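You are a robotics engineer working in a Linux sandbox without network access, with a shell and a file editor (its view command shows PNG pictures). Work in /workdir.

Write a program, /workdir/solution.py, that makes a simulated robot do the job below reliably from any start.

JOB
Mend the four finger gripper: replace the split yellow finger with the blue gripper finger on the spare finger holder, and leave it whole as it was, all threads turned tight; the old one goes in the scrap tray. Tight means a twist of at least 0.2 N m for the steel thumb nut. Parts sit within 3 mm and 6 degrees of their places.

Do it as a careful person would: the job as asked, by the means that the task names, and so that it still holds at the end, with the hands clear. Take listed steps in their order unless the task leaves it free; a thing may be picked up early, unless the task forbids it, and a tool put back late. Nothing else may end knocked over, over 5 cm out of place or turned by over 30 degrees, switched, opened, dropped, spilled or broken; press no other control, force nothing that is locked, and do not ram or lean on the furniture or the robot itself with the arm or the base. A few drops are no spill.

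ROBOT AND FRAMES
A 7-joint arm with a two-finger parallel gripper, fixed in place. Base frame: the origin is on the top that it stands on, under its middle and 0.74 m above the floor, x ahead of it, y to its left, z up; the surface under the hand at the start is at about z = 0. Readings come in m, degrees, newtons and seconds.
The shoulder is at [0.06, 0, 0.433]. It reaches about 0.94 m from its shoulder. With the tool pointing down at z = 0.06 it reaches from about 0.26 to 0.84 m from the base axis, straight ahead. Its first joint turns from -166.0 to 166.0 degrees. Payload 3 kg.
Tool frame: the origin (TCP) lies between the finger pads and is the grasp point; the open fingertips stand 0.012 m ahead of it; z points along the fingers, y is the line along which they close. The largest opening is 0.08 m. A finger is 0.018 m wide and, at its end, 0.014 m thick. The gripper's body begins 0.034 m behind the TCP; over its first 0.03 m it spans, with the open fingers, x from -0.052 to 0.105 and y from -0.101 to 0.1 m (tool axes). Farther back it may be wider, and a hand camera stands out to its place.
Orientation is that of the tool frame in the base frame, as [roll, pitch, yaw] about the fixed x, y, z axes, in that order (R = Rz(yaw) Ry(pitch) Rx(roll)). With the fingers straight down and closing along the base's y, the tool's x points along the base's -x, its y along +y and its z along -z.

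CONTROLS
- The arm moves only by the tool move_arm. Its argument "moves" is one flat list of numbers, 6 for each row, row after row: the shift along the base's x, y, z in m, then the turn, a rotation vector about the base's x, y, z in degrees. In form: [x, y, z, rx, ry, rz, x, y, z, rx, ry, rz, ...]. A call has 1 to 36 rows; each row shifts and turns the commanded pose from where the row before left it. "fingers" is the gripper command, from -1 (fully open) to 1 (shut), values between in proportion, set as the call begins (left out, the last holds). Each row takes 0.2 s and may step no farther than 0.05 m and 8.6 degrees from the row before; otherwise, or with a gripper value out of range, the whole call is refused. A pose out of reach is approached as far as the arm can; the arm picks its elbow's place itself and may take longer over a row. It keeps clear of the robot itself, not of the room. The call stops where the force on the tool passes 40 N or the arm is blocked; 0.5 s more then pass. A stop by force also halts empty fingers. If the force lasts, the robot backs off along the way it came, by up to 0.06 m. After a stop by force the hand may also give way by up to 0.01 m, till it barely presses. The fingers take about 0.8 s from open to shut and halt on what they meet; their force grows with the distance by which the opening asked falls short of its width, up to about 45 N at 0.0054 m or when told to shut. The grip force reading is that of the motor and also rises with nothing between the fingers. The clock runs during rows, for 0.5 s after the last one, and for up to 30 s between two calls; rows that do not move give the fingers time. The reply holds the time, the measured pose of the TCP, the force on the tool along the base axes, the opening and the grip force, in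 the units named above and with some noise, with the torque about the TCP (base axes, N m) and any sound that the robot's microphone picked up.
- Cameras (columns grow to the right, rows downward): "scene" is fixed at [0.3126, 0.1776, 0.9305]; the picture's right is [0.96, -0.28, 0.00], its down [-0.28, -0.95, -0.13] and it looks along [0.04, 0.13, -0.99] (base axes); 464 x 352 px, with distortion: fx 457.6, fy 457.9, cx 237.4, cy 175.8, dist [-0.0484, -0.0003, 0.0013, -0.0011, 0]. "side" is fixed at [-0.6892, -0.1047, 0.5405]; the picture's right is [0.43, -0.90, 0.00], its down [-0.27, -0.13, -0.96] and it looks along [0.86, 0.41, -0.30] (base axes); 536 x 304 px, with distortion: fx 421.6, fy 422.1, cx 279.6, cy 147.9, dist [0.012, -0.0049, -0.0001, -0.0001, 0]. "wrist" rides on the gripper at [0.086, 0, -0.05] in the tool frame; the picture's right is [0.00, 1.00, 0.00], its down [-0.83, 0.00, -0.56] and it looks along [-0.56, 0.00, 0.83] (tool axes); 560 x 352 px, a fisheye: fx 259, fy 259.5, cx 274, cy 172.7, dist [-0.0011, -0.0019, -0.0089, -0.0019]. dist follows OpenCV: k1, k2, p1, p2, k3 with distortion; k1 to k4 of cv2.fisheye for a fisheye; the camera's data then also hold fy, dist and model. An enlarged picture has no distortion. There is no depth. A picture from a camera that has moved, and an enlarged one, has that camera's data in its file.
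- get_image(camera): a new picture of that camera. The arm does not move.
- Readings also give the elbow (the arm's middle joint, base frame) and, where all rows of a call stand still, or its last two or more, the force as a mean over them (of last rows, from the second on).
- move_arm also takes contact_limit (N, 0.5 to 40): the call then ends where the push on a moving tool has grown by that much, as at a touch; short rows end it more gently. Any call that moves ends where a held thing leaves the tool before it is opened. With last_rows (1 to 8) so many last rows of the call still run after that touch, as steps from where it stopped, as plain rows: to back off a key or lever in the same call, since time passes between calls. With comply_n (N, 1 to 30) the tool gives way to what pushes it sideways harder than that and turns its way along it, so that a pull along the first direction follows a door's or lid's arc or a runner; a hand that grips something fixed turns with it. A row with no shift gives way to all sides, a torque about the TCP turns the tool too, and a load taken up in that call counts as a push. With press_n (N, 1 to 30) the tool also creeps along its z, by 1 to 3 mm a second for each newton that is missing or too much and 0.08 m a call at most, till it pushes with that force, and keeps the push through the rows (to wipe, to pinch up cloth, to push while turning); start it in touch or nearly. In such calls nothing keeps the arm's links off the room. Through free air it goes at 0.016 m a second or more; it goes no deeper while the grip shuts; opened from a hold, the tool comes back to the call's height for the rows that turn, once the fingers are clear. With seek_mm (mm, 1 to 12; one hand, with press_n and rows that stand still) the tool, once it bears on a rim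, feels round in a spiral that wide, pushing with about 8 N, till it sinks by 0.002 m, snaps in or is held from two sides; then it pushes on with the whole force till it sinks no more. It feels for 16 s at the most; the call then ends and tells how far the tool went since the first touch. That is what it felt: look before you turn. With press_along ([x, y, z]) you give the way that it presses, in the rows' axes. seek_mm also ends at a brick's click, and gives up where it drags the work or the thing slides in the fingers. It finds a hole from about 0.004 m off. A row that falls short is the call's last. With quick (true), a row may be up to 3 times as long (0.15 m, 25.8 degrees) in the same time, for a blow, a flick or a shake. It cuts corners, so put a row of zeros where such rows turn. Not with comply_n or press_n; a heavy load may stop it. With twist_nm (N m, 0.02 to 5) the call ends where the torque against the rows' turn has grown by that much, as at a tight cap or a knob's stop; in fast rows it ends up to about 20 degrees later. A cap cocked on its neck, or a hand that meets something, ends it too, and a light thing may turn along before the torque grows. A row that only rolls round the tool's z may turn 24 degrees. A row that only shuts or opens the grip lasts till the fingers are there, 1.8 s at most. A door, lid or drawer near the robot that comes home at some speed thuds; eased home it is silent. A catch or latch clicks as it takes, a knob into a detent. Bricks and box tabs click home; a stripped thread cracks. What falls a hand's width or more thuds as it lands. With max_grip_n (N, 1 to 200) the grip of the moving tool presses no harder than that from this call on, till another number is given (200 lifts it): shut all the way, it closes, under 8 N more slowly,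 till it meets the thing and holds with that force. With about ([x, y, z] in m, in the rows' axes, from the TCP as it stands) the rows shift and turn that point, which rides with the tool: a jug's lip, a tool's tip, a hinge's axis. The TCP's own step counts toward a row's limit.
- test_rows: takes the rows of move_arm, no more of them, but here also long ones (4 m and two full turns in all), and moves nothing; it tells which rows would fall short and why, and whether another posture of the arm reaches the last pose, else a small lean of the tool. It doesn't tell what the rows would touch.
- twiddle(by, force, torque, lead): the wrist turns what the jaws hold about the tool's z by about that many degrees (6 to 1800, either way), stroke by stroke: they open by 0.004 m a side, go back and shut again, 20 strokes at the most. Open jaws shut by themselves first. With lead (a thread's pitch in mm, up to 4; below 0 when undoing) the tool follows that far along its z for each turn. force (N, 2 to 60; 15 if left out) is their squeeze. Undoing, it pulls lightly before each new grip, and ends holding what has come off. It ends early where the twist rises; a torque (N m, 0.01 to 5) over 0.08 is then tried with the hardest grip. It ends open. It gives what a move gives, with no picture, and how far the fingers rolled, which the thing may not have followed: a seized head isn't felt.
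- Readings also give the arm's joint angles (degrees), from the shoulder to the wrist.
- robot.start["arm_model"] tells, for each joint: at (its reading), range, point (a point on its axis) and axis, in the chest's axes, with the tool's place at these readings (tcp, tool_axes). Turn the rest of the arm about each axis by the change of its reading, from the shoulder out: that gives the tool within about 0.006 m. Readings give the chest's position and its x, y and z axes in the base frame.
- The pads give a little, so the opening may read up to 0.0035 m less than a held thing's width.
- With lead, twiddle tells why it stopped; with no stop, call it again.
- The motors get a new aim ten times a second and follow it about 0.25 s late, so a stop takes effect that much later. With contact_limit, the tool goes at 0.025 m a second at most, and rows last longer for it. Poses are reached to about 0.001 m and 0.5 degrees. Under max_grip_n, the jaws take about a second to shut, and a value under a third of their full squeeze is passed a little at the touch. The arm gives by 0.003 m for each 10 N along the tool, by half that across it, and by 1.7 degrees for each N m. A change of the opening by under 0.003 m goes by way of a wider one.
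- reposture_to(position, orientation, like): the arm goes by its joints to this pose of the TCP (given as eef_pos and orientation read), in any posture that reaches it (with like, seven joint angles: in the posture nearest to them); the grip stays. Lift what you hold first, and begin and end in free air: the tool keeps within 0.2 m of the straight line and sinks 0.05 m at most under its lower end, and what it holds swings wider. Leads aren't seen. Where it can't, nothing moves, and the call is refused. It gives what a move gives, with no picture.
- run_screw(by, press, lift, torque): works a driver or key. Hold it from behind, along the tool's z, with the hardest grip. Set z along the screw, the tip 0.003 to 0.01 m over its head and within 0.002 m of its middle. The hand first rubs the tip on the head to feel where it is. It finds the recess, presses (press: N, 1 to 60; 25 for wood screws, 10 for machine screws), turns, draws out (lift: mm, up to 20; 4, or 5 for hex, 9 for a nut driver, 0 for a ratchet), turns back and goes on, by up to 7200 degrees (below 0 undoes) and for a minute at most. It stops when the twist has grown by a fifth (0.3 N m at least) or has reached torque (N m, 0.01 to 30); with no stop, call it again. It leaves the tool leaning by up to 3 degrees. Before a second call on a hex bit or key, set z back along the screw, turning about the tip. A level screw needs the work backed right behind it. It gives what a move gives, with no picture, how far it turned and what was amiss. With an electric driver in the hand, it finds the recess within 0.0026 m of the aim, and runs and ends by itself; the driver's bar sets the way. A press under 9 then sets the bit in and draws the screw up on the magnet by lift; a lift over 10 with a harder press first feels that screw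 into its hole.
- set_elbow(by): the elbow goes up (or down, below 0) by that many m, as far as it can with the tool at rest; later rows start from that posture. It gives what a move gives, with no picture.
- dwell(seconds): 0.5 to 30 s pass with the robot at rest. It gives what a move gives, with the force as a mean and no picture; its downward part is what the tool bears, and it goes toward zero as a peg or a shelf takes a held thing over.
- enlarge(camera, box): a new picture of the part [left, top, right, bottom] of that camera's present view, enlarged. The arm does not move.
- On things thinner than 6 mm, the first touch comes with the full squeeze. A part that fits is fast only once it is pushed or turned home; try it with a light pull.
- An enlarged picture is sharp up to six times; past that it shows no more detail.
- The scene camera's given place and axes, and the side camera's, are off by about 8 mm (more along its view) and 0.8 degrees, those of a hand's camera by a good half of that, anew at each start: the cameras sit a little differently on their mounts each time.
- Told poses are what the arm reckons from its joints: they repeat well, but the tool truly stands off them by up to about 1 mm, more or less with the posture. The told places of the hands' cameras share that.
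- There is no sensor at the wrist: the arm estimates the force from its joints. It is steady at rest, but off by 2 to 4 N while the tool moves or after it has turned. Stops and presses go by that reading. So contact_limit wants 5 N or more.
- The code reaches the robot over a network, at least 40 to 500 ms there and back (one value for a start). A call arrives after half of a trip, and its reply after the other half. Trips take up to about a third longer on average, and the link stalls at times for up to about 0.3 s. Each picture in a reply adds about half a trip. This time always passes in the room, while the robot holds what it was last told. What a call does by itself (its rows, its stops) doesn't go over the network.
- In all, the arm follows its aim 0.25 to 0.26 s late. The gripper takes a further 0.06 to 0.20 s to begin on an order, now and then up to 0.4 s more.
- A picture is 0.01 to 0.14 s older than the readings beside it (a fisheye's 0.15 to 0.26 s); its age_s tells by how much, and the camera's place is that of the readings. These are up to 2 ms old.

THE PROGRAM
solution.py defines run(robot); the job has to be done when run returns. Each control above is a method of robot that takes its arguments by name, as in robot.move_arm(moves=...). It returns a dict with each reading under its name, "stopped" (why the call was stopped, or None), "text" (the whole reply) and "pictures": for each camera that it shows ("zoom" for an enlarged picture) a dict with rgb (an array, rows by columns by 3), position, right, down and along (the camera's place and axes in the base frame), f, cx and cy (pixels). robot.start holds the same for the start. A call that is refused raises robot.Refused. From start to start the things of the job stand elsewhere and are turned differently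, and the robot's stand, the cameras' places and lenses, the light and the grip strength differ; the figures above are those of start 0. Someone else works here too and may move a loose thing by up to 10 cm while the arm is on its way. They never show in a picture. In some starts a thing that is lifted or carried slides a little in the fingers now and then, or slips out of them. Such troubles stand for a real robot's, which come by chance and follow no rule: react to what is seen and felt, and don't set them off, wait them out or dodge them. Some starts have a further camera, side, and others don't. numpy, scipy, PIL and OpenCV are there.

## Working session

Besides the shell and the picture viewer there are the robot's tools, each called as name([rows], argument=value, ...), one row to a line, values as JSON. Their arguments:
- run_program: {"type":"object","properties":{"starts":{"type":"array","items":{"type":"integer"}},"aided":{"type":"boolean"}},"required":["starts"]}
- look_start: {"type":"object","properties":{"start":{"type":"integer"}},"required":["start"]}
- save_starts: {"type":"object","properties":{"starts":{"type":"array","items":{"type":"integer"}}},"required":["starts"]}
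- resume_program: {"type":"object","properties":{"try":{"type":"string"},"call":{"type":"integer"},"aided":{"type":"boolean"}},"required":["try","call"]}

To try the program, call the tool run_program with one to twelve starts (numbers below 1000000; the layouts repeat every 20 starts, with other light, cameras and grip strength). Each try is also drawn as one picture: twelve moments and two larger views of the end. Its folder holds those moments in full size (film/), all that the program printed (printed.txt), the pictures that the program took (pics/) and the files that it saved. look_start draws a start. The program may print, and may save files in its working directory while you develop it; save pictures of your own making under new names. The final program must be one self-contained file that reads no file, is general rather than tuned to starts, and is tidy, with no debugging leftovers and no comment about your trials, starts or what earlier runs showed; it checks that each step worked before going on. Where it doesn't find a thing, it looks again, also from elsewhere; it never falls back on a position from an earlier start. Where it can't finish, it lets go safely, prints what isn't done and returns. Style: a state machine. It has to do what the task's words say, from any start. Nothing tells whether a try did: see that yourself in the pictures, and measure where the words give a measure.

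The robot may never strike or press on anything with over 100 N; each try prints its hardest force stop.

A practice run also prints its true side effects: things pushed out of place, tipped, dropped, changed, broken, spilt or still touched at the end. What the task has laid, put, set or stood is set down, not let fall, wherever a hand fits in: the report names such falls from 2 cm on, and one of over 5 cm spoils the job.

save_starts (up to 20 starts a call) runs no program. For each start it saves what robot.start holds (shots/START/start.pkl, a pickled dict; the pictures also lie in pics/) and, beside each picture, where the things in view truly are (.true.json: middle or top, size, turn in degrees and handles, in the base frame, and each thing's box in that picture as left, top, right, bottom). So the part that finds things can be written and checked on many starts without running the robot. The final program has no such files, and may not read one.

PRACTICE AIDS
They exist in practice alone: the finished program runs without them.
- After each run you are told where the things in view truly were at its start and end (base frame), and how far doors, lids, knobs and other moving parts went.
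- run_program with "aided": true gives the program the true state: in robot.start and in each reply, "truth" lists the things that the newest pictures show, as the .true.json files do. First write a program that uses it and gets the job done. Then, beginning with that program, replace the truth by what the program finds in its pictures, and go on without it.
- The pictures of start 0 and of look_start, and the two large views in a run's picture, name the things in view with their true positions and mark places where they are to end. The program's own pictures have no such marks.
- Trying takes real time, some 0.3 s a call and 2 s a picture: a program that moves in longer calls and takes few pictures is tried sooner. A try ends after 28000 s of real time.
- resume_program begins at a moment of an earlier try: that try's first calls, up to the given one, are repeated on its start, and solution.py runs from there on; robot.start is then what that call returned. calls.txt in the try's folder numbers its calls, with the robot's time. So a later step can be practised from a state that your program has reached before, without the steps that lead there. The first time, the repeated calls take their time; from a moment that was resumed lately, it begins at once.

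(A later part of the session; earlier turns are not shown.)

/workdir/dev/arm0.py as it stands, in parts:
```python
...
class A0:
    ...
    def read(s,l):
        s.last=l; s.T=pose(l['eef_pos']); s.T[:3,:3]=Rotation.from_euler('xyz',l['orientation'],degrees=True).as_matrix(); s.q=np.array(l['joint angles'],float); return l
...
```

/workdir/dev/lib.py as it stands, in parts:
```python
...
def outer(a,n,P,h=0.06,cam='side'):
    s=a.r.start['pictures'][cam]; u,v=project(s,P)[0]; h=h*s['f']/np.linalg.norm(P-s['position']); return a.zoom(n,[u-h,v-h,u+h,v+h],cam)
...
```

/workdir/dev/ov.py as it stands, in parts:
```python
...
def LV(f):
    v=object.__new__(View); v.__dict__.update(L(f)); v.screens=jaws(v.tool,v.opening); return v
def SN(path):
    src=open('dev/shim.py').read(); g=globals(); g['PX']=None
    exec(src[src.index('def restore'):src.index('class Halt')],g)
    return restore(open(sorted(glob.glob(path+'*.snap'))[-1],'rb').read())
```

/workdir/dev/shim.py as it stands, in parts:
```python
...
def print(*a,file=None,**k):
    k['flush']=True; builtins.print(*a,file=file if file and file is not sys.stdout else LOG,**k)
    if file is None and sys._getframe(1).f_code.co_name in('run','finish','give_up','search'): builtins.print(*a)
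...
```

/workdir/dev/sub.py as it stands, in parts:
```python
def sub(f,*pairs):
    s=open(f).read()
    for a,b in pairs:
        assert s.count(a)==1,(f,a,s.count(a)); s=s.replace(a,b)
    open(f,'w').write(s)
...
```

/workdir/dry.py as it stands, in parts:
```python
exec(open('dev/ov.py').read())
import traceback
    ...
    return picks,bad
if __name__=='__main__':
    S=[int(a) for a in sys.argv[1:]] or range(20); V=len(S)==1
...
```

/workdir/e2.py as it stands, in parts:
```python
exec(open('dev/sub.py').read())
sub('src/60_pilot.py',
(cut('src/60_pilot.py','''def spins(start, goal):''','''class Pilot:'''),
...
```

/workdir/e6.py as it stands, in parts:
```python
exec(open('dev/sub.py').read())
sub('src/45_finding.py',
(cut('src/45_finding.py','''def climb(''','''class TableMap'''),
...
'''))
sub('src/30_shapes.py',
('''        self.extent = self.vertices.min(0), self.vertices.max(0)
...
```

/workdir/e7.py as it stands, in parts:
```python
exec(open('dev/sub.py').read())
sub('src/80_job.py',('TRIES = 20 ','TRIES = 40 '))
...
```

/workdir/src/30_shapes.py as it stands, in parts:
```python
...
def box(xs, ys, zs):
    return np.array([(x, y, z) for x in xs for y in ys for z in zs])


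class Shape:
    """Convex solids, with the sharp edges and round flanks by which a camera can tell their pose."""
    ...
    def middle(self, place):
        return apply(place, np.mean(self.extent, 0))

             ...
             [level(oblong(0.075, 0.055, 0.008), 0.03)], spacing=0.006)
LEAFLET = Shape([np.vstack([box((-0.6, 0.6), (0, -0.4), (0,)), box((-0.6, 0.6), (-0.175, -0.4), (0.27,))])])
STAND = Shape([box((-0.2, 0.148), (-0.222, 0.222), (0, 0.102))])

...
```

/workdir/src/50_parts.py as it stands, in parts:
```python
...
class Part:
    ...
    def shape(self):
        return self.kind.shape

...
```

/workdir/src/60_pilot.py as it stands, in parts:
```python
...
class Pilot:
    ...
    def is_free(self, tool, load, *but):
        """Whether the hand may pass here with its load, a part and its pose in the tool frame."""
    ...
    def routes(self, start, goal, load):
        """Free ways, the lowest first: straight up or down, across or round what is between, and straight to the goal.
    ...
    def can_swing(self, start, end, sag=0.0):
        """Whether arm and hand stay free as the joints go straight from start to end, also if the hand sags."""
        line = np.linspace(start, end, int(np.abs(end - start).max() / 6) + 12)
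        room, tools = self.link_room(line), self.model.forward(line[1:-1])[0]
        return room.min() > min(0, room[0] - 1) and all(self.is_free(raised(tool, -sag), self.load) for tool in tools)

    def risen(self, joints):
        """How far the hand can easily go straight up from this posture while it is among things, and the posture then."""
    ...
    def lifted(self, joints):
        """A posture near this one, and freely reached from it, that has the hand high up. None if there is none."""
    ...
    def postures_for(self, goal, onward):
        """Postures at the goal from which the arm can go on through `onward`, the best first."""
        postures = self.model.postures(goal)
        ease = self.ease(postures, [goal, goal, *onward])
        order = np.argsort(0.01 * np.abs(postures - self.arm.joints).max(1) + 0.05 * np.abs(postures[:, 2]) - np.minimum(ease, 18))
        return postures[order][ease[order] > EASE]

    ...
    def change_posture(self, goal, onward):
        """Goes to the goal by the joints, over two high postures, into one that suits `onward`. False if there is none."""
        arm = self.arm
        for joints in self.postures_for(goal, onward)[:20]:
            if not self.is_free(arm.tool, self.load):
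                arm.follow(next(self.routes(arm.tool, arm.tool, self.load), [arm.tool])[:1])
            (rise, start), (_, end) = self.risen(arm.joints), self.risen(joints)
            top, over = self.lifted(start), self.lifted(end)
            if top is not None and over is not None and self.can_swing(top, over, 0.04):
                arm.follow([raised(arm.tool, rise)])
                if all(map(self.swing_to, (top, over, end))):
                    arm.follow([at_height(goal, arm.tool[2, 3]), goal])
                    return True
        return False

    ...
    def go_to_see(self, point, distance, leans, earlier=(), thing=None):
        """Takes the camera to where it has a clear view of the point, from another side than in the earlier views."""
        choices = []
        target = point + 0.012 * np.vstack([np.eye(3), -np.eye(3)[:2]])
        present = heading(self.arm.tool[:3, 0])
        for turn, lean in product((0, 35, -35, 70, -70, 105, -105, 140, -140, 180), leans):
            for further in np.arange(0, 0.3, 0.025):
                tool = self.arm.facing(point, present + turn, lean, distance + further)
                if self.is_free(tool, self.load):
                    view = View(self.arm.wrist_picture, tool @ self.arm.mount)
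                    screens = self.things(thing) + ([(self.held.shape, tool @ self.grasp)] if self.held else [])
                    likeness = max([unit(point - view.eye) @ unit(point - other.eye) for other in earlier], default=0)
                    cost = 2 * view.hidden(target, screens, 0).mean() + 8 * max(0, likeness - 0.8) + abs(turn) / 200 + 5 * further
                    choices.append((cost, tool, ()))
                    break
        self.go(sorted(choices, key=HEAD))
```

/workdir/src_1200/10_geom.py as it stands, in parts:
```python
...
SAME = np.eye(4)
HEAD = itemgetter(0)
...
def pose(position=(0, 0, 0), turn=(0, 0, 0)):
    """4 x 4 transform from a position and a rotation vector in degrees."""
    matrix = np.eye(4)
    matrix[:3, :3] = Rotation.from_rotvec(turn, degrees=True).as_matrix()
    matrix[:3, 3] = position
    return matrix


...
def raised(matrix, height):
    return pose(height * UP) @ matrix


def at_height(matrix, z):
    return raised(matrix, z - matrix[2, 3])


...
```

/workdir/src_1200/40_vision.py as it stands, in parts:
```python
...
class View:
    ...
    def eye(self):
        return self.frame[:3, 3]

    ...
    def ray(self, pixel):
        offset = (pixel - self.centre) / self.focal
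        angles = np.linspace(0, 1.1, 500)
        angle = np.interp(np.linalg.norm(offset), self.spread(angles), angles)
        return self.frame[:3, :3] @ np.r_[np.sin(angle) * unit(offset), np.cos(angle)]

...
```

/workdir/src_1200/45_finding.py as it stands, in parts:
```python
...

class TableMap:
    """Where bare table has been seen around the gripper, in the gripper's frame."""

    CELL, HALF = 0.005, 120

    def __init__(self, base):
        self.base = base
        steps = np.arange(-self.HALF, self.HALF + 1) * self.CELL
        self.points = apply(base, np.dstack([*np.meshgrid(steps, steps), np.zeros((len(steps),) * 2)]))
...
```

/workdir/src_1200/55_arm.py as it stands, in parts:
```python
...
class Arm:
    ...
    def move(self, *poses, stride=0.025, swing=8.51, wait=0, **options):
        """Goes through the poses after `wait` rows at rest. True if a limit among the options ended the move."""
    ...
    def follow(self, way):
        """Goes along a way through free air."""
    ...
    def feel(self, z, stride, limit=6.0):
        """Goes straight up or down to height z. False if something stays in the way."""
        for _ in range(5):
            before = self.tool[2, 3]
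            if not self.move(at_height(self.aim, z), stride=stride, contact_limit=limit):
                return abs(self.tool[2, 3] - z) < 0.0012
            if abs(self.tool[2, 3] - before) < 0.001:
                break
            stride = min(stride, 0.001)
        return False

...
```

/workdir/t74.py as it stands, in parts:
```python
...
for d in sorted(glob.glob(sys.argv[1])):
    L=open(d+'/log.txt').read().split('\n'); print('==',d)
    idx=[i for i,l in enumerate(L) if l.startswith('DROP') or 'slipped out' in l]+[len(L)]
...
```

```bash
cd /workdir; cat > /tmp/ed.py <<'E'
exec(open('dev/sub.py').read())
sub('src/55_arm.py',
('''        for _ in range(5):
            before = self.tool[2, 3]
            if not self.move(at_height(self.aim, z), stride=stride, contact_limit=limit):
                return abs(self.tool[2, 3] - z) < 0.0012
''','''        way = np.sign(z - self.tool[2, 3])
        for _ in range(5):
            before = self.tool[2, 3]
            if not self.move(at_height(self.aim, z), stride=stride, contact_limit=limit):
                return way * (z - self.tool[2, 3]) < 0.0014
'''))
sub('src/30_shapes.py',
('''LEAFLET = Shape([np.vstack([box((-0.6, 0.6), (0, -0.4), (0,)), box((-0.6, 0.6), (-0.175, -0.4), (0.27,))])])
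''','''LEAFLET = Shape([np.vstack([box((-0.6, 0.6), (0, -0.4), (0,)), box((-0.6, 0.6), (-0.175, -0.4), (0.27,))]),
                 box((-2, 2), (-0.2, -2), (0, 2))])     # with the wall behind it
'''))
sub('src/60_pilot.py',
('''        for joints in self.postures_for(goal, onward)[:20]:
            if not self.is_free(arm.tool, self.load):
                arm.follow(next(self.routes(arm.tool, arm.tool, self.load), [arm.tool])[:1])
            (rise, start), (_, end) = self.risen(arm.joints), self.risen(joints)
            top, over = self.lifted(start), self.lifted(end)
            if top is not None and over is not None and self.can_swing(top, over, 0.04):
''','''        for joints in self.postures_for(goal, onward)[:20]:
            if not self.is_free(arm.tool, self.load):
                arm.follow(next(self.routes(arm.tool, arm.tool, self.load), [arm.tool])[:1])
            (rise, start), (_, end) = self.risen(arm.joints), self.risen(joints)
            if (top := self.lifted(start)) is None:
                break
            if (over := self.lifted(end)) is not None and self.can_swing(top, over, 0.04):
'''),
('choices.append((cost, tool, ()))','choices.append((cost, tool, [raised(tool, 0.05)]))'))
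sub('src/45_finding.py',
('''class TableMap:''','''def tumble(score, shape, middle):
    """The poses of the shape, turned in any way about a point near `middle`, that score best."""
    random, centre = np.random.default_rng(0), pose(-shape.middle(SAME))
    tries = [pose(middle, turn) for turn in Rotation.from_quat(random.normal(size=(360, 4))).as_rotvec(degrees=True)]
    best = []
    for spread, count in ((1.0, 12), (0.6, 8), (0.35, 6), (0.2, 4), (0.1, 4), (0.0, 4)):
        best = sorted(best + [(-score(place @ centre), place) for place in tries], key=HEAD)[:count]
        tries = [place @ pose(random.normal(0, spread * (0.002 + 0.04 * shape.size), 3), random.normal(0, 12 * spread, 3))
                 for _, place in best for _ in range(16)]
    return [place @ centre for _, place in best]


def crossing(pixels):
    """The point nearest to the rays through these pixels, each in its view."""
    across = [np.eye(3) - np.outer(view.ray(pixel), view.ray(pixel)) for view, pixel in pixels]
    return np.linalg.lstsq(sum(across), sum(plane @ view.eye for plane, (view, _) in zip(across, pixels)), rcond=None)[0]


class TableMap:'''))
E
python3 /tmp/ed.py; cat > t75.py <<'E'
exec(open('dev/ov.py').read())
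import re
def cases(pattern):
    for d in sorted(glob.glob(pattern)):
        L_=open(d+'/log.txt').read().split('\n'); snap=None
        for i,l in enumerate(L_):
            if m:=re.match(r'\[(\d+) t\d+ cpu\d+\] search',l): snap='%s/s%04d_search'%(d,int(m[1]))
            if m:=re.match(r'   recognise (.*?) \[(\d+), (\d+)\] \[(.*?)\] (\S+)',l):
                tr=[x for x in L_[i+1:i+3] if 'TRUE' in x][:1] if 'TRUE' in L_[i+1] else []
                yield d,snap,m[1],(int(m[2]),int(m[3])),np.array(m[4].split(),float)/1000,float(m[5]),tr[0][8:] if tr else ''
def load(d,snap,name,ns):
    job=SN(snap); part=next(p for p in job.pilot.parts if p.name==name and p.lost)
    return job,part,[LV('%s/v%04d.pkl'%(d,n)) for n in ns]
if __name__=='__main__':
    for c in cases(sys.argv[1]):
        if c[5]<1.55 and c[6]: print(c[0][-3:],c[2],c[3],c[5],re.sub(' +',' ',c[6])[-95:])
E
python3 t75.py 'runs/049*' | awk '{k=$1$2$3$4; n[k]++; if(n[k]<=3) print}' | cut -c1-170
```

```text
400 near thumb nut (355, 358) 1.46 steel thumb nut [0.167, 0.302, 0.008] uv [-57.5 81. 8.6] yaw -109.0 tilt 0 [0.0, 0.015] found
400 near spacer (421, 424) 1.38 red spacer [0.186, 0.272, 0.005] uv [-65.5 46.4 5.6] yaw -140.0 tilt 180 [0.0, 0.01] found
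400 far spacer (456, 459) 0.0 red spacer [0.342, 0.352, 0.085] uv [101.1 -8.4 85.6] yaw -123.0 tilt 0 [0.08, 0.09] MISSED
400 far spacer (480, 483) 0.0 red spacer [0.342, 0.352, 0.085] uv [101.1 -8.4 85.6] yaw -123.0 tilt 0 [0.08, 0.09] MISSED
400 far spacer (489, 492) 1.46 red spacer [0.342, 0.352, 0.085] uv [101.1 -8.4 85.6] yaw -123.0 tilt 0 [0.08, 0.09] found
400 retainer plate (563, 566) 0.59 er plate [0.357, 0.208, 0.043] uv [ 9.2 -120.2 43.6] yaw -123.0 tilt 155 [-0.007, 0.094] MISSED
400 retainer plate (643, 659) 0.35 er plate [0.357, 0.208, 0.043] uv [ 9.2 -120.2 43.6] yaw -123.0 tilt 155 [-0.007, 0.094] MISSED
400 retainer plate (688, 691) 0.5 er plate [0.357, 0.208, 0.043] uv [ 9.2 -120.2 43.6] yaw -123.0 tilt 155 [-0.007, 0.094] MISSED
402 retainer plate (471, 474) 0.33 iner plate [0.418, 0.274, 0.098] uv [ -0.4 -16.3 98.5] yaw -135.0 tilt 35 [0.069, 0.127] MISSED
402 retainer plate (516, 534) 0.33 iner plate [0.418, 0.274, 0.098] uv [ -0.4 -16.3 98.5] yaw -135.0 tilt 35 [0.069, 0.127] MISSED
402 retainer plate (1095, 1098) 0.3 iner plate [0.418, 0.274, 0.098] uv [ -0.4 -16.3 98.5] yaw -135.0 tilt 35 [0.069, 0.127] MISSED
402 retainer plate (1146, 1164) 0.33 iner plate [0.418, 0.274, 0.098] uv [ -0.4 -16.3 98.5] yaw -135.0 tilt 35 [0.069, 0.127] MISSED
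402 retainer plate (1671, 1674) 0.34 iner plate [0.418, 0.274, 0.098] uv [ -0.4 -16.3 98.5] yaw -135.0 tilt 35 [0.069, 0.127] MISSED
402 retainer plate (1723, 1740) 0.33 iner plate [0.418, 0.274, 0.098] uv [ -0.4 -16.3 98.5] yaw -135.0 tilt 35 [0.069, 0.127] MISSED
404 far thumb nut (160, 163) 1.52 steel thumb nut [0.452, 0.308, 0.008] uv [147.3 -16.7 7.6] yaw -115.0 tilt 0 [0.0, 0.015] found
404 near thumb nut (318, 321) 1.46 steel thumb nut [0.452, 0.308, 0.008] uv [147.3 -16.7 7.6] yaw -115.0 tilt 0 [0.0, 0.015] found
404 split yellow finger (504, 507) 1.36 t yellow finger [0.338, 0.426, 0.017] uv [150.1 147.3 16.6] yaw 47.0 tilt 90 [0.0, 0.034] found
404 spare blue finger (608, 611) 1.48 pper finger [0.233, 0.227, 0.011] uv [-64.8 80.8 10.6] yaw -100.0 tilt 93 [-0.005, 0.026] found
405 blue finger (468, 471) 0.75 pper finger [0.339, 0.259, 0.04] uv [-17.1 -71.5 39.7] yaw 144.0 tilt 151 [-0.009, 0.09] MISSED
405 blue finger (474, 477) 0.56 pper finger [0.339, 0.259, 0.04] uv [-17.1 -71.5 39.7] yaw 144.0 tilt 151 [-0.009, 0.09] MISSED
405 blue finger (494, 497) 0.58 pper finger [0.339, 0.259, 0.04] uv [-17.1 -71.5 39.7] yaw 144.0 tilt 151 [-0.009, 0.09] MISSED
405 blue finger (500, 503) 0.57 pper finger [0.339, 0.259, 0.04] uv [-17.1 -71.5 39.7] yaw 144.0 tilt 151 [-0.009, 0.09] MISSED
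405 blue finger (509, 512) 0.72 pper finger [0.339, 0.259, 0.04] uv [-17.1 -71.5 39.7] yaw 144.0 tilt 151 [-0.009, 0.09] MISSED
405 blue finger (526, 529) 0.53 pper finger [0.339, 0.259, 0.04] uv [-17.1 -71.5 39.7] yaw 144.0 tilt 151 [-0.009, 0.09] MISSED
405 blue finger (537, 540) 0.68 pper finger [0.339, 0.259, 0.04] uv [-17.1 -71.5 39.7] yaw 144.0 tilt 151 [-0.009, 0.09] MISSED
405 blue finger (546, 549) 0.59 pper finger [0.339, 0.259, 0.04] uv [-17.1 -71.5 39.7] yaw 144.0 tilt 151 [-0.009, 0.09] MISSED
405 blue finger (568, 571) 0.65 pper finger [0.339, 0.259, 0.04] uv [-17.1 -71.5 39.7] yaw 144.0 tilt 151 [-0.009, 0.09] MISSED
405 blue finger (577, 580) 0.8 pper finger [0.339, 0.259, 0.04] uv [-17.1 -71.5 39.7] yaw 144.0 tilt 151 [-0.009, 0.09] MISSED
405 blue finger (586, 589) 0.65 pper finger [0.339, 0.259, 0.04] uv [-17.1 -71.5 39.7] yaw 144.0 tilt 151 [-0.009, 0.09] MISSED
405 blue finger (596, 599) 0.73 pper finger [0.339, 0.259, 0.04] uv [-17.1 -71.5 39.7] yaw 144.0 tilt 151 [-0.009, 0.09] MISSED
405 blue finger (609, 612) 0.79 pper finger [0.339, 0.259, 0.04] uv [-17.1 -71.5 39.7] yaw 144.0 tilt 151 [-0.009, 0.09] MISSED
405 blue finger (620, 635) 0.43 pper finger [0.339, 0.259, 0.04] uv [-17.1 -71.5 39.7] yaw 144.0 tilt 151 [-0.009, 0.09] MISSED
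405 blue finger (643, 665) 0.0  gripper finger [0.192, 0.219, 0.049] uv [-149.5 3.8 48.7] yaw -28.0 tilt 0 [0.0, 0.098] MISSED
405 blue finger (685, 688) 0.68 pper finger [0.339, 0.259, 0.04] uv [-17.1 -71.5 39.7] yaw 144.0 tilt 151 [-0.009, 0.09] MISSED
405 blue finger (700, 703) 0.71 pper finger [0.339, 0.259, 0.04] uv [-17.1 -71.5 39.7] yaw 144.0 tilt 151 [-0.009, 0.09] MISSED
405 blue finger (706, 709) 0.53 pper finger [0.339, 0.259, 0.04] uv [-17.1 -71.5 39.7] yaw 144.0 tilt 151 [-0.009, 0.09] MISSED
405 blue finger (728, 731) 0.58 pper finger [0.339, 0.259, 0.04] uv [-17.1 -71.5 39.7] yaw 144.0 tilt 151 [-0.009, 0.09] MISSED
405 blue finger (734, 737) 0.47 pper finger [0.339, 0.259, 0.04] uv [-17.1 -71.5 39.7] yaw 144.0 tilt 151 [-0.009, 0.09] MISSED
405 blue finger (743, 746) 0.71 pper finger [0.339, 0.259, 0.04] uv [-17.1 -71.5 39.7] yaw 144.0 tilt 151 [-0.009, 0.09] MISSED
405 blue finger (760, 763) 0.53 pper finger [0.339, 0.259, 0.04] uv [-17.1 -71.5 39.7] yaw 144.0 tilt 151 [-0.009, 0.09] MISSED
405 blue finger (771, 774) 0.64 pper finger [0.339, 0.259, 0.04] uv [-17.1 -71.5 39.7] yaw 144.0 tilt 151 [-0.009, 0.09] MISSED
405 blue finger (780, 783) 0.63 pper finger [0.339, 0.259, 0.04] uv [-17.1 -71.5 39.7] yaw 144.0 tilt 151 [-0.009, 0.09] MISSED
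405 blue finger (802, 805) 0.64 pper finger [0.339, 0.259, 0.04] uv [-17.1 -71.5 39.7] yaw 144.0 tilt 151 [-0.009, 0.09] MISSED
405 blue finger (811, 814) 0.62 pper finger [0.339, 0.259, 0.04] uv [-17.1 -71.5 39.7] yaw 144.0 tilt 151 [-0.009, 0.09] MISSED
405 blue finger (820, 823) 0.63 pper finger [0.339, 0.259, 0.04] uv [-17.1 -71.5 39.7] yaw 144.0 tilt 151 [-0.009, 0.09] MISSED
405 blue finger (830, 833) 0.75 pper finger [0.339, 0.259, 0.04] uv [-17.1 -71.5 39.7] yaw 144.0 tilt 151 [-0.009, 0.09] MISSED
405 blue finger (839, 842) 0.56 pper finger [0.339, 0.259, 0.04] uv [-17.1 -71.5 39.7] yaw 144.0 tilt 151 [-0.009, 0.09] MISSED
405 blue finger (848, 866) 0.6 pper finger [0.339, 0.259, 0.04] uv [-17.1 -71.5 39.7] yaw 144.0 tilt 151 [-0.009, 0.09] MISSED
405 blue finger (874, 877) 0.59 pper finger [0.339, 0.259, 0.04] uv [-17.1 -71.5 39.7] yaw 144.0 tilt 151 [-0.009, 0.09] MISSED
405 blue finger (930, 933) 0.76 pper finger [0.339, 0.259, 0.04] uv [-17.1 -71.5 39.7] yaw 144.0 tilt 151 [-0.009, 0.09] MISSED
405 blue finger (936, 939) 0.54 pper finger [0.339, 0.259, 0.04] uv [-17.1 -71.5 39.7] yaw 144.0 tilt 151 [-0.009, 0.09] MISSED
405 blue finger (945, 948) 0.6 pper finger [0.339, 0.259, 0.04] uv [-17.1 -71.5 39.7] yaw 144.0 tilt 151 [-0.009, 0.09] MISSED
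405 blue finger (951, 954) 0.55 pper finger [0.339, 0.259, 0.04] uv [-17.1 -71.5 39.7] yaw 144.0 tilt 151 [-0.009, 0.09] MISSED
405 blue finger (960, 963) 0.68 pper finger [0.339, 0.259, 0.04] uv [-17.1 -71.5 39.7] yaw 144.0 tilt 151 [-0.009, 0.09] MISSED
405 blue finger (975, 978) 0.65 pper finger [0.339, 0.259, 0.04] uv [-17.1 -71.5 39.7] yaw 144.0 tilt 151 [-0.009, 0.09] MISSED
405 blue finger (986, 989) 0.64 pper finger [0.339, 0.259, 0.04] uv [-17.1 -71.5 39.7] yaw 144.0 tilt 151 [-0.009, 0.09] MISSED
405 blue finger (995, 998) 0.63 pper finger [0.339, 0.259, 0.04] uv [-17.1 -71.5 39.7] yaw 144.0 tilt 151 [-0.009, 0.09] MISSED
405 blue finger (1017, 1020) 0.69 pper finger [0.339, 0.259, 0.04] uv [-17.1 -71.5 39.7] yaw 144.0 tilt 151 [-0.009, 0.09] MISSED
405 blue finger (1026, 1029) 0.85 pper finger [0.339, 0.259, 0.04] uv [-17.1 -71.5 39.7] yaw 144.0 tilt 151 [-0.009, 0.09] MISSED
405 blue finger (1035, 1038) 0.64 pper finger [0.339, 0.259, 0.04] uv [-17.1 -71.5 39.7] yaw 144.0 tilt 151 [-0.009, 0.09] MISSED
405 blue finger (1045, 1048) 0.72 pper finger [0.339, 0.259, 0.04] uv [-17.1 -71.5 39.7] yaw 144.0 tilt 151 [-0.009, 0.09] MISSED
405 blue finger (1054, 1057) 0.55 pper finger [0.339, 0.259, 0.04] uv [-17.1 -71.5 39.7] yaw 144.0 tilt 151 [-0.009, 0.09] MISSED
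405 blue finger (1064, 1067) 0.73 pper finger [0.339, 0.259, 0.04] uv [-17.1 -71.5 39.7] yaw 144.0 tilt 151 [-0.009, 0.09] MISSED
405 blue finger (1075, 1090) 0.5 pper finger [0.339, 0.259, 0.04] uv [-17.1 -71.5 39.7] yaw 144.0 tilt 151 [-0.009, 0.09] MISSED
405 blue finger (1133, 1136) 0.74 pper finger [0.339, 0.259, 0.04] uv [-17.1 -71.5 39.7] yaw 144.0 tilt 151 [-0.009, 0.09] MISSED
405 blue finger (1139, 1142) 0.56 pper finger [0.339, 0.259, 0.04] uv [-17.1 -71.5 39.7] yaw 144.0 tilt 151 [-0.009, 0.09] MISSED
405 blue finger (1148, 1151) 0.62 pper finger [0.339, 0.259, 0.04] uv [-17.1 -71.5 39.7] yaw 144.0 tilt 151 [-0.009, 0.09] MISSED
405 blue finger (1154, 1157) 0.47 pper finger [0.339, 0.259, 0.04] uv [-17.1 -71.5 39.7] yaw 144.0 tilt 151 [-0.009, 0.09] MISSED
405 blue finger (1163, 1166) 0.71 pper finger [0.339, 0.259, 0.04] uv [-17.1 -71.5 39.7] yaw 144.0 tilt 151 [-0.009, 0.09] MISSED
405 blue finger (1169, 1190) 0.56 pper finger [0.339, 0.259, 0.04] uv [-17.1 -71.5 39.7] yaw 144.0 tilt 151 [-0.009, 0.09] MISSED
405 blue finger (1198, 1201) 0.55 pper finger [0.339, 0.259, 0.04] uv [-17.1 -71.5 39.7] yaw 144.0 tilt 151 [-0.009, 0.09] MISSED
405 blue finger (1235, 1238) 0.65 pper finger [0.339, 0.259, 0.04] uv [-17.1 -71.5 39.7] yaw 144.0 tilt 151 [-0.009, 0.09] MISSED
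405 blue finger (1244, 1247) 0.86 pper finger [0.339, 0.259, 0.04] uv [-17.1 -71.5 39.7] yaw 144.0 tilt 151 [-0.009, 0.09] MISSED
405 blue finger (1253, 1256) 0.65 pper finger [0.339, 0.259, 0.04] uv [-17.1 -71.5 39.7] yaw 144.0 tilt 151 [-0.009, 0.09] MISSED
405 blue finger (1263, 1266) 0.71 pper finger [0.339, 0.259, 0.04] uv [-17.1 -71.5 39.7] yaw 144.0 tilt 151 [-0.009, 0.09] MISSED
405 blue finger (1272, 1275) 0.56 pper finger [0.339, 0.259, 0.04] uv [-17.1 -71.5 39.7] yaw 144.0 tilt 151 [-0.009, 0.09] MISSED
405 blue finger (1281, 1299) 0.59 pper finger [0.339, 0.259, 0.04] uv [-17.1 -71.5 39.7] yaw 144.0 tilt 151 [-0.009, 0.09] MISSED
405 blue finger (1307, 1310) 0.59 pper finger [0.339, 0.259, 0.04] uv [-17.1 -71.5 39.7] yaw 144.0 tilt 151 [-0.009, 0.09] MISSED
405 blue finger (1318, 1339) 0.86  gripper finger [0.192, 0.219, 0.049] uv [-149.5 3.8 48.7] yaw -28.0 tilt 0 [0.0, 0.098] MISSED
405 blue finger (1361, 1364) 0.77 pper finger [0.339, 0.259, 0.04] uv [-17.1 -71.5 39.7] yaw 144.0 tilt 151 [-0.009, 0.09] MISSED
406 near thumb nut (308, 311) 1.4 el thumb nut [0.161, 0.288, 0.008] uv [-121.8 125.3 8.4] yaw -61.0 tilt 4 [-0.001, 0.017] found
406 retainer plate (443, 446) 1.17 ner plate [0.307, 0.439, 0.026] uv [ 88.2 127.6 26.4] yaw -179.0 tilt 167 [-0.004, 0.055] found
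406 split yellow finger (473, 476) 1.12 yellow finger [0.27, 0.444, 0.032] uv [ 65.8 157.5 32.4] yaw 73.0 tilt 106 [0.005, 0.059] found
406 split yellow finger (493, 496) 1.02 yellow finger [0.27, 0.444, 0.032] uv [ 65.8 157.5 32.4] yaw 73.0 tilt 106 [0.005, 0.059] found
406 split yellow finger (527, 530) 1.01 yellow finger [0.27, 0.444, 0.032] uv [ 65.8 157.5 32.4] yaw 73.0 tilt 106 [0.005, 0.059] found
407 retainer plate (447, 450) 0.84 tainer plate [0.313, 0.383, 0.015] uv [ 52.3 134.4 15.3] yaw -151.0 tilt 15 [0.0, 0.031] MISSED
407 retainer plate (456, 459) 0.77 tainer plate [0.313, 0.383, 0.015] uv [ 52.3 134.4 15.3] yaw -151.0 tilt 15 [0.0, 0.031] MISSED
407 retainer plate (465, 468) 0.97 tainer plate [0.313, 0.383, 0.015] uv [ 52.3 134.4 15.3] yaw -151.0 tilt 15 [0.0, 0.031] MISSED
407 retainer plate (477, 480) 0.85 tainer plate [0.313, 0.383, 0.015] uv [ 52.3 134.4 15.3] yaw -151.0 tilt 15 [0.0, 0.031] MISSED
407 retainer plate (553, 556) 1.05 etainer plate [0.313, 0.383, 0.015] uv [ 52.3 134.4 15.3] yaw -151.0 tilt 15 [0.0, 0.031] found
407 split yellow finger (582, 585) 1.29 it yellow finger [0.317, 0.329, 0.016] uv [16.9 93.5 16.3] yaw 107.0 tilt 86 [0.0, 0.032] found
409 far thumb nut (162, 165) 1.51 steel thumb nut [0.339, 0.267, 0.008] uv [-61.2 -65.8 8.3] yaw -131.0 tilt 0 [0.0, 0.015] found
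409 far spacer (420, 423) 1.54 red spacer [0.408, 0.596, 0.005] uv [220.2 118.1 5.3] yaw -134.0 tilt 0 [0.0, 0.01] found
409 split yellow finger (514, 518) 0.72 llow finger [0.375, 0.465, 0.037] uv [104.2 48.7 37.3] yaw 173.0 tilt 64 [-0.001, 0.074] MISSED
409 split yellow finger (525, 528) 0.71 llow finger [0.375, 0.465, 0.037] uv [104.2 48.7 37.3] yaw 173.0 tilt 64 [-0.001, 0.074] MISSED
409 split yellow finger (535, 538) 0.75 llow finger [0.375, 0.465, 0.037] uv [104.2 48.7 37.3] yaw 173.0 tilt 64 [-0.001, 0.074] MISSED
412 near thumb nut (403, 406) 1.46 el thumb nut [0.411, 0.476, 0.013] uv [236.9 130.9 13. ] yaw -61.0 tilt 90 [-0.004, 0.03] found
412 split yellow finger (596, 600) 1.28  yellow finger [0.286, 0.276, 0.012] uv [ 7. 77.9 12. ] yaw 171.0 tilt 98 [-0.013, 0.036] found
415 far thumb nut (161, 164) 1.49 steel thumb nut [0.478, 0.407, 0.008] uv [135.7 -15.9 7.5] yaw -116.0 tilt 0 [0.0, 0.015] found
415 near thumb nut (305, 308) 1.43 teel thumb nut [0.347, 0.238, 0.008] uv [-76.5 -42. 7.5] yaw -160.0 tilt 180 [0.0, 0.015] found
415 near spacer (347, 350) 0.92 red spacer [0.345, 0.242, 0.02] uv [-75.1 -37.8 19.5] yaw -122.0 tilt 0 [0.015, 0.025] MISSED
415 near spacer (356, 359) 0.91 red spacer [0.345, 0.242, 0.02] uv [-75.1 -37.8 19.5] yaw -122.0 tilt 0 [0.015, 0.025] MISSED
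415 near spacer (368, 371) 0.92 red spacer [0.345, 0.242, 0.02] uv [-75.1 -37.8 19.5] yaw -122.0 tilt 0 [0.015, 0.025] MISSED
415 near spacer (380, 383) 0.95 red spacer [0.345, 0.242, 0.02] uv [-75.1 -37.8 19.5] yaw -122.0 tilt 0 [0.015, 0.025] MISSED
415 near spacer (443, 446) 0.92 red spacer [0.345, 0.242, 0.02] uv [-75.1 -37.8 19.5] yaw -122.0 tilt 0 [0.015, 0.025] MISSED
415 near spacer (452, 455) 0.86 red spacer [0.345, 0.242, 0.02] uv [-75.1 -37.8 19.5] yaw -122.0 tilt 0 [0.015, 0.025] MISSED
415 near spacer (465, 468) 1.0 red spacer [0.345, 0.242, 0.02] uv [-75.1 -37.8 19.5] yaw -122.0 tilt 0 [0.015, 0.025] MISSED
415 near spacer (520, 523) 0.89 red spacer [0.345, 0.242, 0.02] uv [-75.1 -37.8 19.5] yaw -122.0 tilt 0 [0.015, 0.025] MISSED
415 near spacer (545, 548) 0.91 red spacer [0.345, 0.242, 0.02] uv [-75.1 -37.8 19.5] yaw -122.0 tilt 0 [0.015, 0.025] MISSED
415 near spacer (561, 564) 0.96 red spacer [0.345, 0.242, 0.02] uv [-75.1 -37.8 19.5] yaw -122.0 tilt 0 [0.015, 0.025] MISSED
415 near spacer (570, 573) 1.08 red spacer [0.345, 0.242, 0.02] uv [-75.1 -37.8 19.5] yaw -122.0 tilt 0 [0.015, 0.025] found
415 far spacer (599, 602) 1.54 red spacer [0.501, 0.367, 0.005] uv [123.5 -60.4 4.5] yaw 163.0 tilt 0 [0.0, 0.01] found
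415 spare blue finger (1139, 1142) 1.53 ipper finger [0.223, 0.223, 0.011] uv [-174.5 35.4 10.5] yaw 64.0 tilt 93 [-0.005, 0.026] found
417 retainer plate (415, 418) 0.88 tainer plate [0.216, 0.428, 0.02] uv [-33.9 184.9 20.3] yaw -106.0 tilt 171 [0.0, 0.039] MISSED
417 retainer plate (424, 427) 0.9 tainer plate [0.216, 0.428, 0.02] uv [-33.9 184.9 20.3] yaw -106.0 tilt 171 [0.0, 0.039] MISSED
417 retainer plate (434, 437) 0.89 tainer plate [0.216, 0.428, 0.02] uv [-33.9 184.9 20.3] yaw -106.0 tilt 171 [0.0, 0.039] MISSED
417 retainer plate (453, 456) 0.93 tainer plate [0.216, 0.428, 0.02] uv [-33.9 184.9 20.3] yaw -106.0 tilt 171 [0.0, 0.039] MISSED
417 retainer plate (632, 635) 0.88 tainer plate [0.216, 0.428, 0.02] uv [-33.9 184.9 20.3] yaw -106.0 tilt 171 [0.0, 0.039] MISSED
417 retainer plate (641, 644) 1.08 etainer plate [0.216, 0.428, 0.02] uv [-33.9 184.9 20.3] yaw -106.0 tilt 171 [0.0, 0.039] found
417 spare blue finger (707, 710) 0.97 pper finger [0.15, 0.368, 0.011] uv [-123. 189.5 11.3] yaw 159.0 tilt 93 [-0.005, 0.026] MISSED
417 spare blue finger (716, 719) 0.8 pper finger [0.15, 0.368, 0.011] uv [-123. 189.5 11.3] yaw 159.0 tilt 93 [-0.005, 0.026] MISSED
417 spare blue finger (727, 730) 1.02 ipper finger [0.15, 0.368, 0.011] uv [-123. 189.5 11.3] yaw 159.0 tilt 93 [-0.005, 0.026] found
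418 far thumb nut (161, 164) 1.53 steel thumb nut [0.408, 0.35, 0.088] uv [95.7 -5.8 88.4] yaw -118.0 tilt 0 [0.081, 0.096] found
418 near thumb nut (312, 316) 1.39 steel thumb nut [0.408, 0.35, 0.088] uv [95.7 -5.8 88.4] yaw -118.0 tilt 0 [0.08, 0.095] found
```

```bash
cd /workdir && ls && wc -l src/*.py && cat build.py && cat dev/shim.py
```

```text
build.py
d1.txt
d2.txt
dall.txt
dev
dry.py
dryall.sh
e1.py
e2.py
e3.py
e4.py
e5.py
e6.py
e7.py
mont.py
o1.txt
o2.txt
pics
runs
shots
solution.py
src
src_0440
src_0930
src_1200
start0
t1.py
t10.py
t11.py
t12.py
t13.py
t14.py
t15.py
t16.py
t17.py
t18.py
t19.py
t2.py
t20.py
t21.py
t22.py
t23.py
t24.py
t25.py
t26.py
t27.py
t28.py
t29.py
t3.py
t30.py
t31.py
t4.py
t40.py
t41.py
t42.py
t43.py
t44.py
t45.py
t46.py
t47.py
t48.py
t49.py
t5.py
t50.py
t51.py
t52.py
t53.py
t54.py
t55.py
t56.py
t57.py
t58.py
t59.py
t6.py
t60.py
t61.py
t62.py
t63.py
t64.py
t65.py
t66.py
t67.py
t68.py
t69.py
t7.py
t70.py
t71.py
t72.py
t73.py
t74.py
t75.py
t8.py
t9.py
tr.py
v
   131 src/10_geom.py
    76 src/20_kin.py
   162 src/30_shapes.py
   232 src/40_vision.py
   163 src/45_finding.py
    61 src/50_parts.py
   107 src/55_arm.py
   212 src/60_pilot.py
   226 src/65_eyes.py
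   156 src/70_plans.py
   404 src/80_job.py
  1930 total
"""build.py [final] | [extra=file] [snap=path] [code=...]"""
import sys,glob,base64,os
s=''.join(open(f).read() for f in sorted(glob.glob('src/*.py')))
a=dict(x.split('=',1) if '=' in x else (x,1) for x in sys.argv[1:])
if 'final' not in a:
    s+=open('dev/shim.py').read()
    if 'snap' in a:
        f=glob.glob(a['snap']+'*.snap'); f.sort(key=os.path.getmtime); f=f[-1]; n,st=os.path.basename(f)[1:-5].split('_',1)
        s+='SNAP=%r; SNAP_N=%d; SNAP_STATE=%r\n'%(base64.b64encode(open(f,'rb').read()).decode(),int(n),st); print(f,int(n),st)
    if 'extra' in a: s+=open(a['extra']).read()
    if 'code' in a: s+=a['code']+'\n'
open('solution.py','w').write(s); compile(s,'solution.py','exec')


# ======== development shim
import pickle, time, base64, traceback, sys
np.set_printoptions(precision=4,suppress=True,linewidth=200)
import builtins
LOG=open('log.txt','w')
def print(*a,file=None,**k):
    k['flush']=True; builtins.print(*a,file=file if file and file is not sys.stdout else LOG,**k)
    if file is None and sys._getframe(1).f_code.co_name in('run','finish','give_up','search'): builtins.print(*a)
class Proxy:
    def __init__(s,r): s.__dict__.update(r=r,n=0,t=0,last=None,pic=0,truth={},log=open('moves.txt','w'))
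    def __getattr__(s,k):
        a=getattr(s.r,k)
        if k in('start','Refused'): return a
        def f(**kw):
            r=a(**kw); s.__dict__['n']+=1
            for t in r.get('truth') or []: pass
            if r.get('truth'): s.__dict__['truth']=r['truth']
            if 't' in r and 'eef_pos' in r:
                s.__dict__['t']=r['t']; s.__dict__['last']=r
                snd=[x for x in r['text'].split('\n') if 'sound' in x or 'hear' in x or 'micro' in x]
                print(s.n,r['t'],k,len(kw.get('moves',[]))//6,{a:b for a,b in kw.items() if a not in('moves','like')},r['eef_pos'],r['orientation'],'F',r['wrist_force'],'T',r['ft_torque'],'op',r['opening'],r['grasp_force'],'j',r['joint angles'],(r['stopped'] or '')[:70],snd or '',file=s.log,flush=True)
                if snd: print('   sound',s.n,snd)
            return r
        return f
def mm(x): return np.round(np.asarray(x)*1000,1)
def show(P): return '%s yaw %.1f tilt %.1f'%(mm(P[:3,3]),heading(P[:3,0]),tilt_of(P))
PX=None; SAVE=[]
_look=Arm.look
def look(self,*a,**k):
    v=_look(self,*a,**k); v.tool=self.tool; v.n=PX.n; v.opening=self.opening
    if KEEP: pickle.dump(dict(v.__dict__,screens=None),open('v%04d.pkl'%PX.n,'wb'))
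    return v
Arm.look=look
_fit=fit
def fit(parts,place,views,doubt,screens=(),camera_doubt=(0,0)):
    P,q=_fit(parts,place,views,doubt,screens,camera_doubt); who=sys._getframe(1).f_code.co_name
    if who!='recognise':
        c=parts[0][1][:3,3] if who=='locate_in_hand' else np.zeros(3)
        quiet=who=='locate_in_hand' and sys._getframe(3).f_code.co_name=='slide' and q>0.7 and np.linalg.norm(apply(P,c)-c)<0.001
        print('   fit',who,[v.n for v in views],'q %.2f'%q,mm(apply(P,c)-apply(place,c)),np.round(difference(place,P)[1],1),file=PX.log if quiet else sys.stdout)
    return P,q
_rec=Eyes.recognise
def rec(self,part,point,views):
    q,P=_rec(self,part,point,views); print('   recognise',part.name,[v.n for v in views],mm(point),'%.2f'%q,P is not None and show(P)); return q,P
Eyes.recognise=rec
_rep=Arm.reposture
def rep(self,goal,j):
    r=_rep(self,goal,j)
    if not r: print('   refused',self.joints.round(),j.round())
    return r
_sw=Pilot.swing_to
def sw(self,j):
    r=_sw(self,j); print('   swing',j.round(),r); return r
Pilot.swing_to=sw
Arm.reposture=rep
_feel=Arm.feel
def feel(self,z,stride,limit=6.0):
    r=_feel(self,z,stride,limit)
    if not r: print('   touch',PX.n,'at',mm(self.tool[:3,3]),'for',mm(z),sys._getframe(1).f_code.co_name)
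    return r
Arm.feel=feel
_stroke=Job.stroke
def stroke(self,m,way,**k):
    r=_stroke(self,m,way,**k)
    if r or k.get('swing',9)<5: print('%s%.2f'%('S' if r else '-',k['twist_nm']),end=' ')
    return r
Job.stroke=stroke
def snapshot(job,name):
    def enc(o):
        if isinstance(o,Shape): return ('G',next(k for k,v in globals().items() if v is o))
        if isinstance(o,Kind): return ('G',next(k for k,v in globals().items() if v is o))
        if isinstance(o,(list,tuple)): return ('L' if isinstance(o,list) else 'T',[enc(x) for x in o])
        if isinstance(o,Proxy): return ('R',)
        if isinstance(o,View): return ('V',None)
        if isinstance(o,TableMap): return ('M',o.base,o.votes.astype(np.float16))
        if isinstance(o,(Job,Arm,Pilot,Eyes,Planner,Part,Kinematics)):
            if id(o) in seen: return ('S',id(o))
            seen.add(id(o)); return ('O',type(o).__name__,id(o),{k:enc(v) for k,v in o.__dict__.items() if k!='views'})
        if isinstance(o,dict) and 'rgb' in o: return ('V',dict(o,rgb=np.zeros(o['rgb'].shape[:2]+(1,),bool)))
        return ('V',o)
    seen=set(); import zlib; open('s%04d_%s.snap'%(PX.n,name),'wb').write(zlib.compress(pickle.dumps(enc(job))))
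def restore(data):
    import zlib; made={}
    def dec(e):
        k=e[0]
        if k=='G': return globals()[e[1]]
        if k in'LT': return (list if k=='L' else tuple)(dec(x) for x in e[1])
        if k=='R': return PX
        if k=='V': return e[1]
        if k=='M': m=TableMap(e[1]); m.votes=e[2].astype(float); return m
        if k=='S': return made[e[1]]
        o=object.__new__(globals()[e[1]]); made[e[2]]=o
        for a,b in e[3].items(): o.__dict__[a]=dec(b)
        return o
    j=dec(pickle.loads(zlib.decompress(data))); j.views=[]; return j
class Halt(BaseException): pass
def traced(name):
    f=getattr(Job,name)
    def g(self):
        snapshot(self,name)
        p=self.part
        if name not in('choose',): print('[%d t%.0f cpu%.0f] %s %s'%(PX.n,PX.t,time.process_time(),name,(p.name if p and name not in('search','inspect','finish') else '')), ('-> '+show(self.target)) if name in('set_down','insert') else '')
        if HALT(self,name): raise Halt()
        try: return f(self)
        except (Trouble,PX.Refused): raise
        except Exception: traceback.print_exc(file=sys.stdout); raise Halt()
    g.__name__=name; setattr(Job,name,g)
for n in 'survey choose search reach loosen lift carry set_down insert tighten release recover inspect finish give_up'.split(): traced(n)
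def run(robot):
    global PX
    PX=Proxy(robot)
    try:
        if SNAP:
            job=restore(base64.b64decode(SNAP)); job.setbacks=0; PX.__dict__['n']=SNAP_N; PATCH(job); job.run(getattr(job,SNAP_STATE))
        else:
            job=Job(PX); job.run(job.survey)
    except Halt: print('halted')
    except Exception: traceback.print_exc(file=sys.stdout)
KEEP=True; SNAP=None
HALT=lambda job,name: False
PATCH=lambda job: None
```

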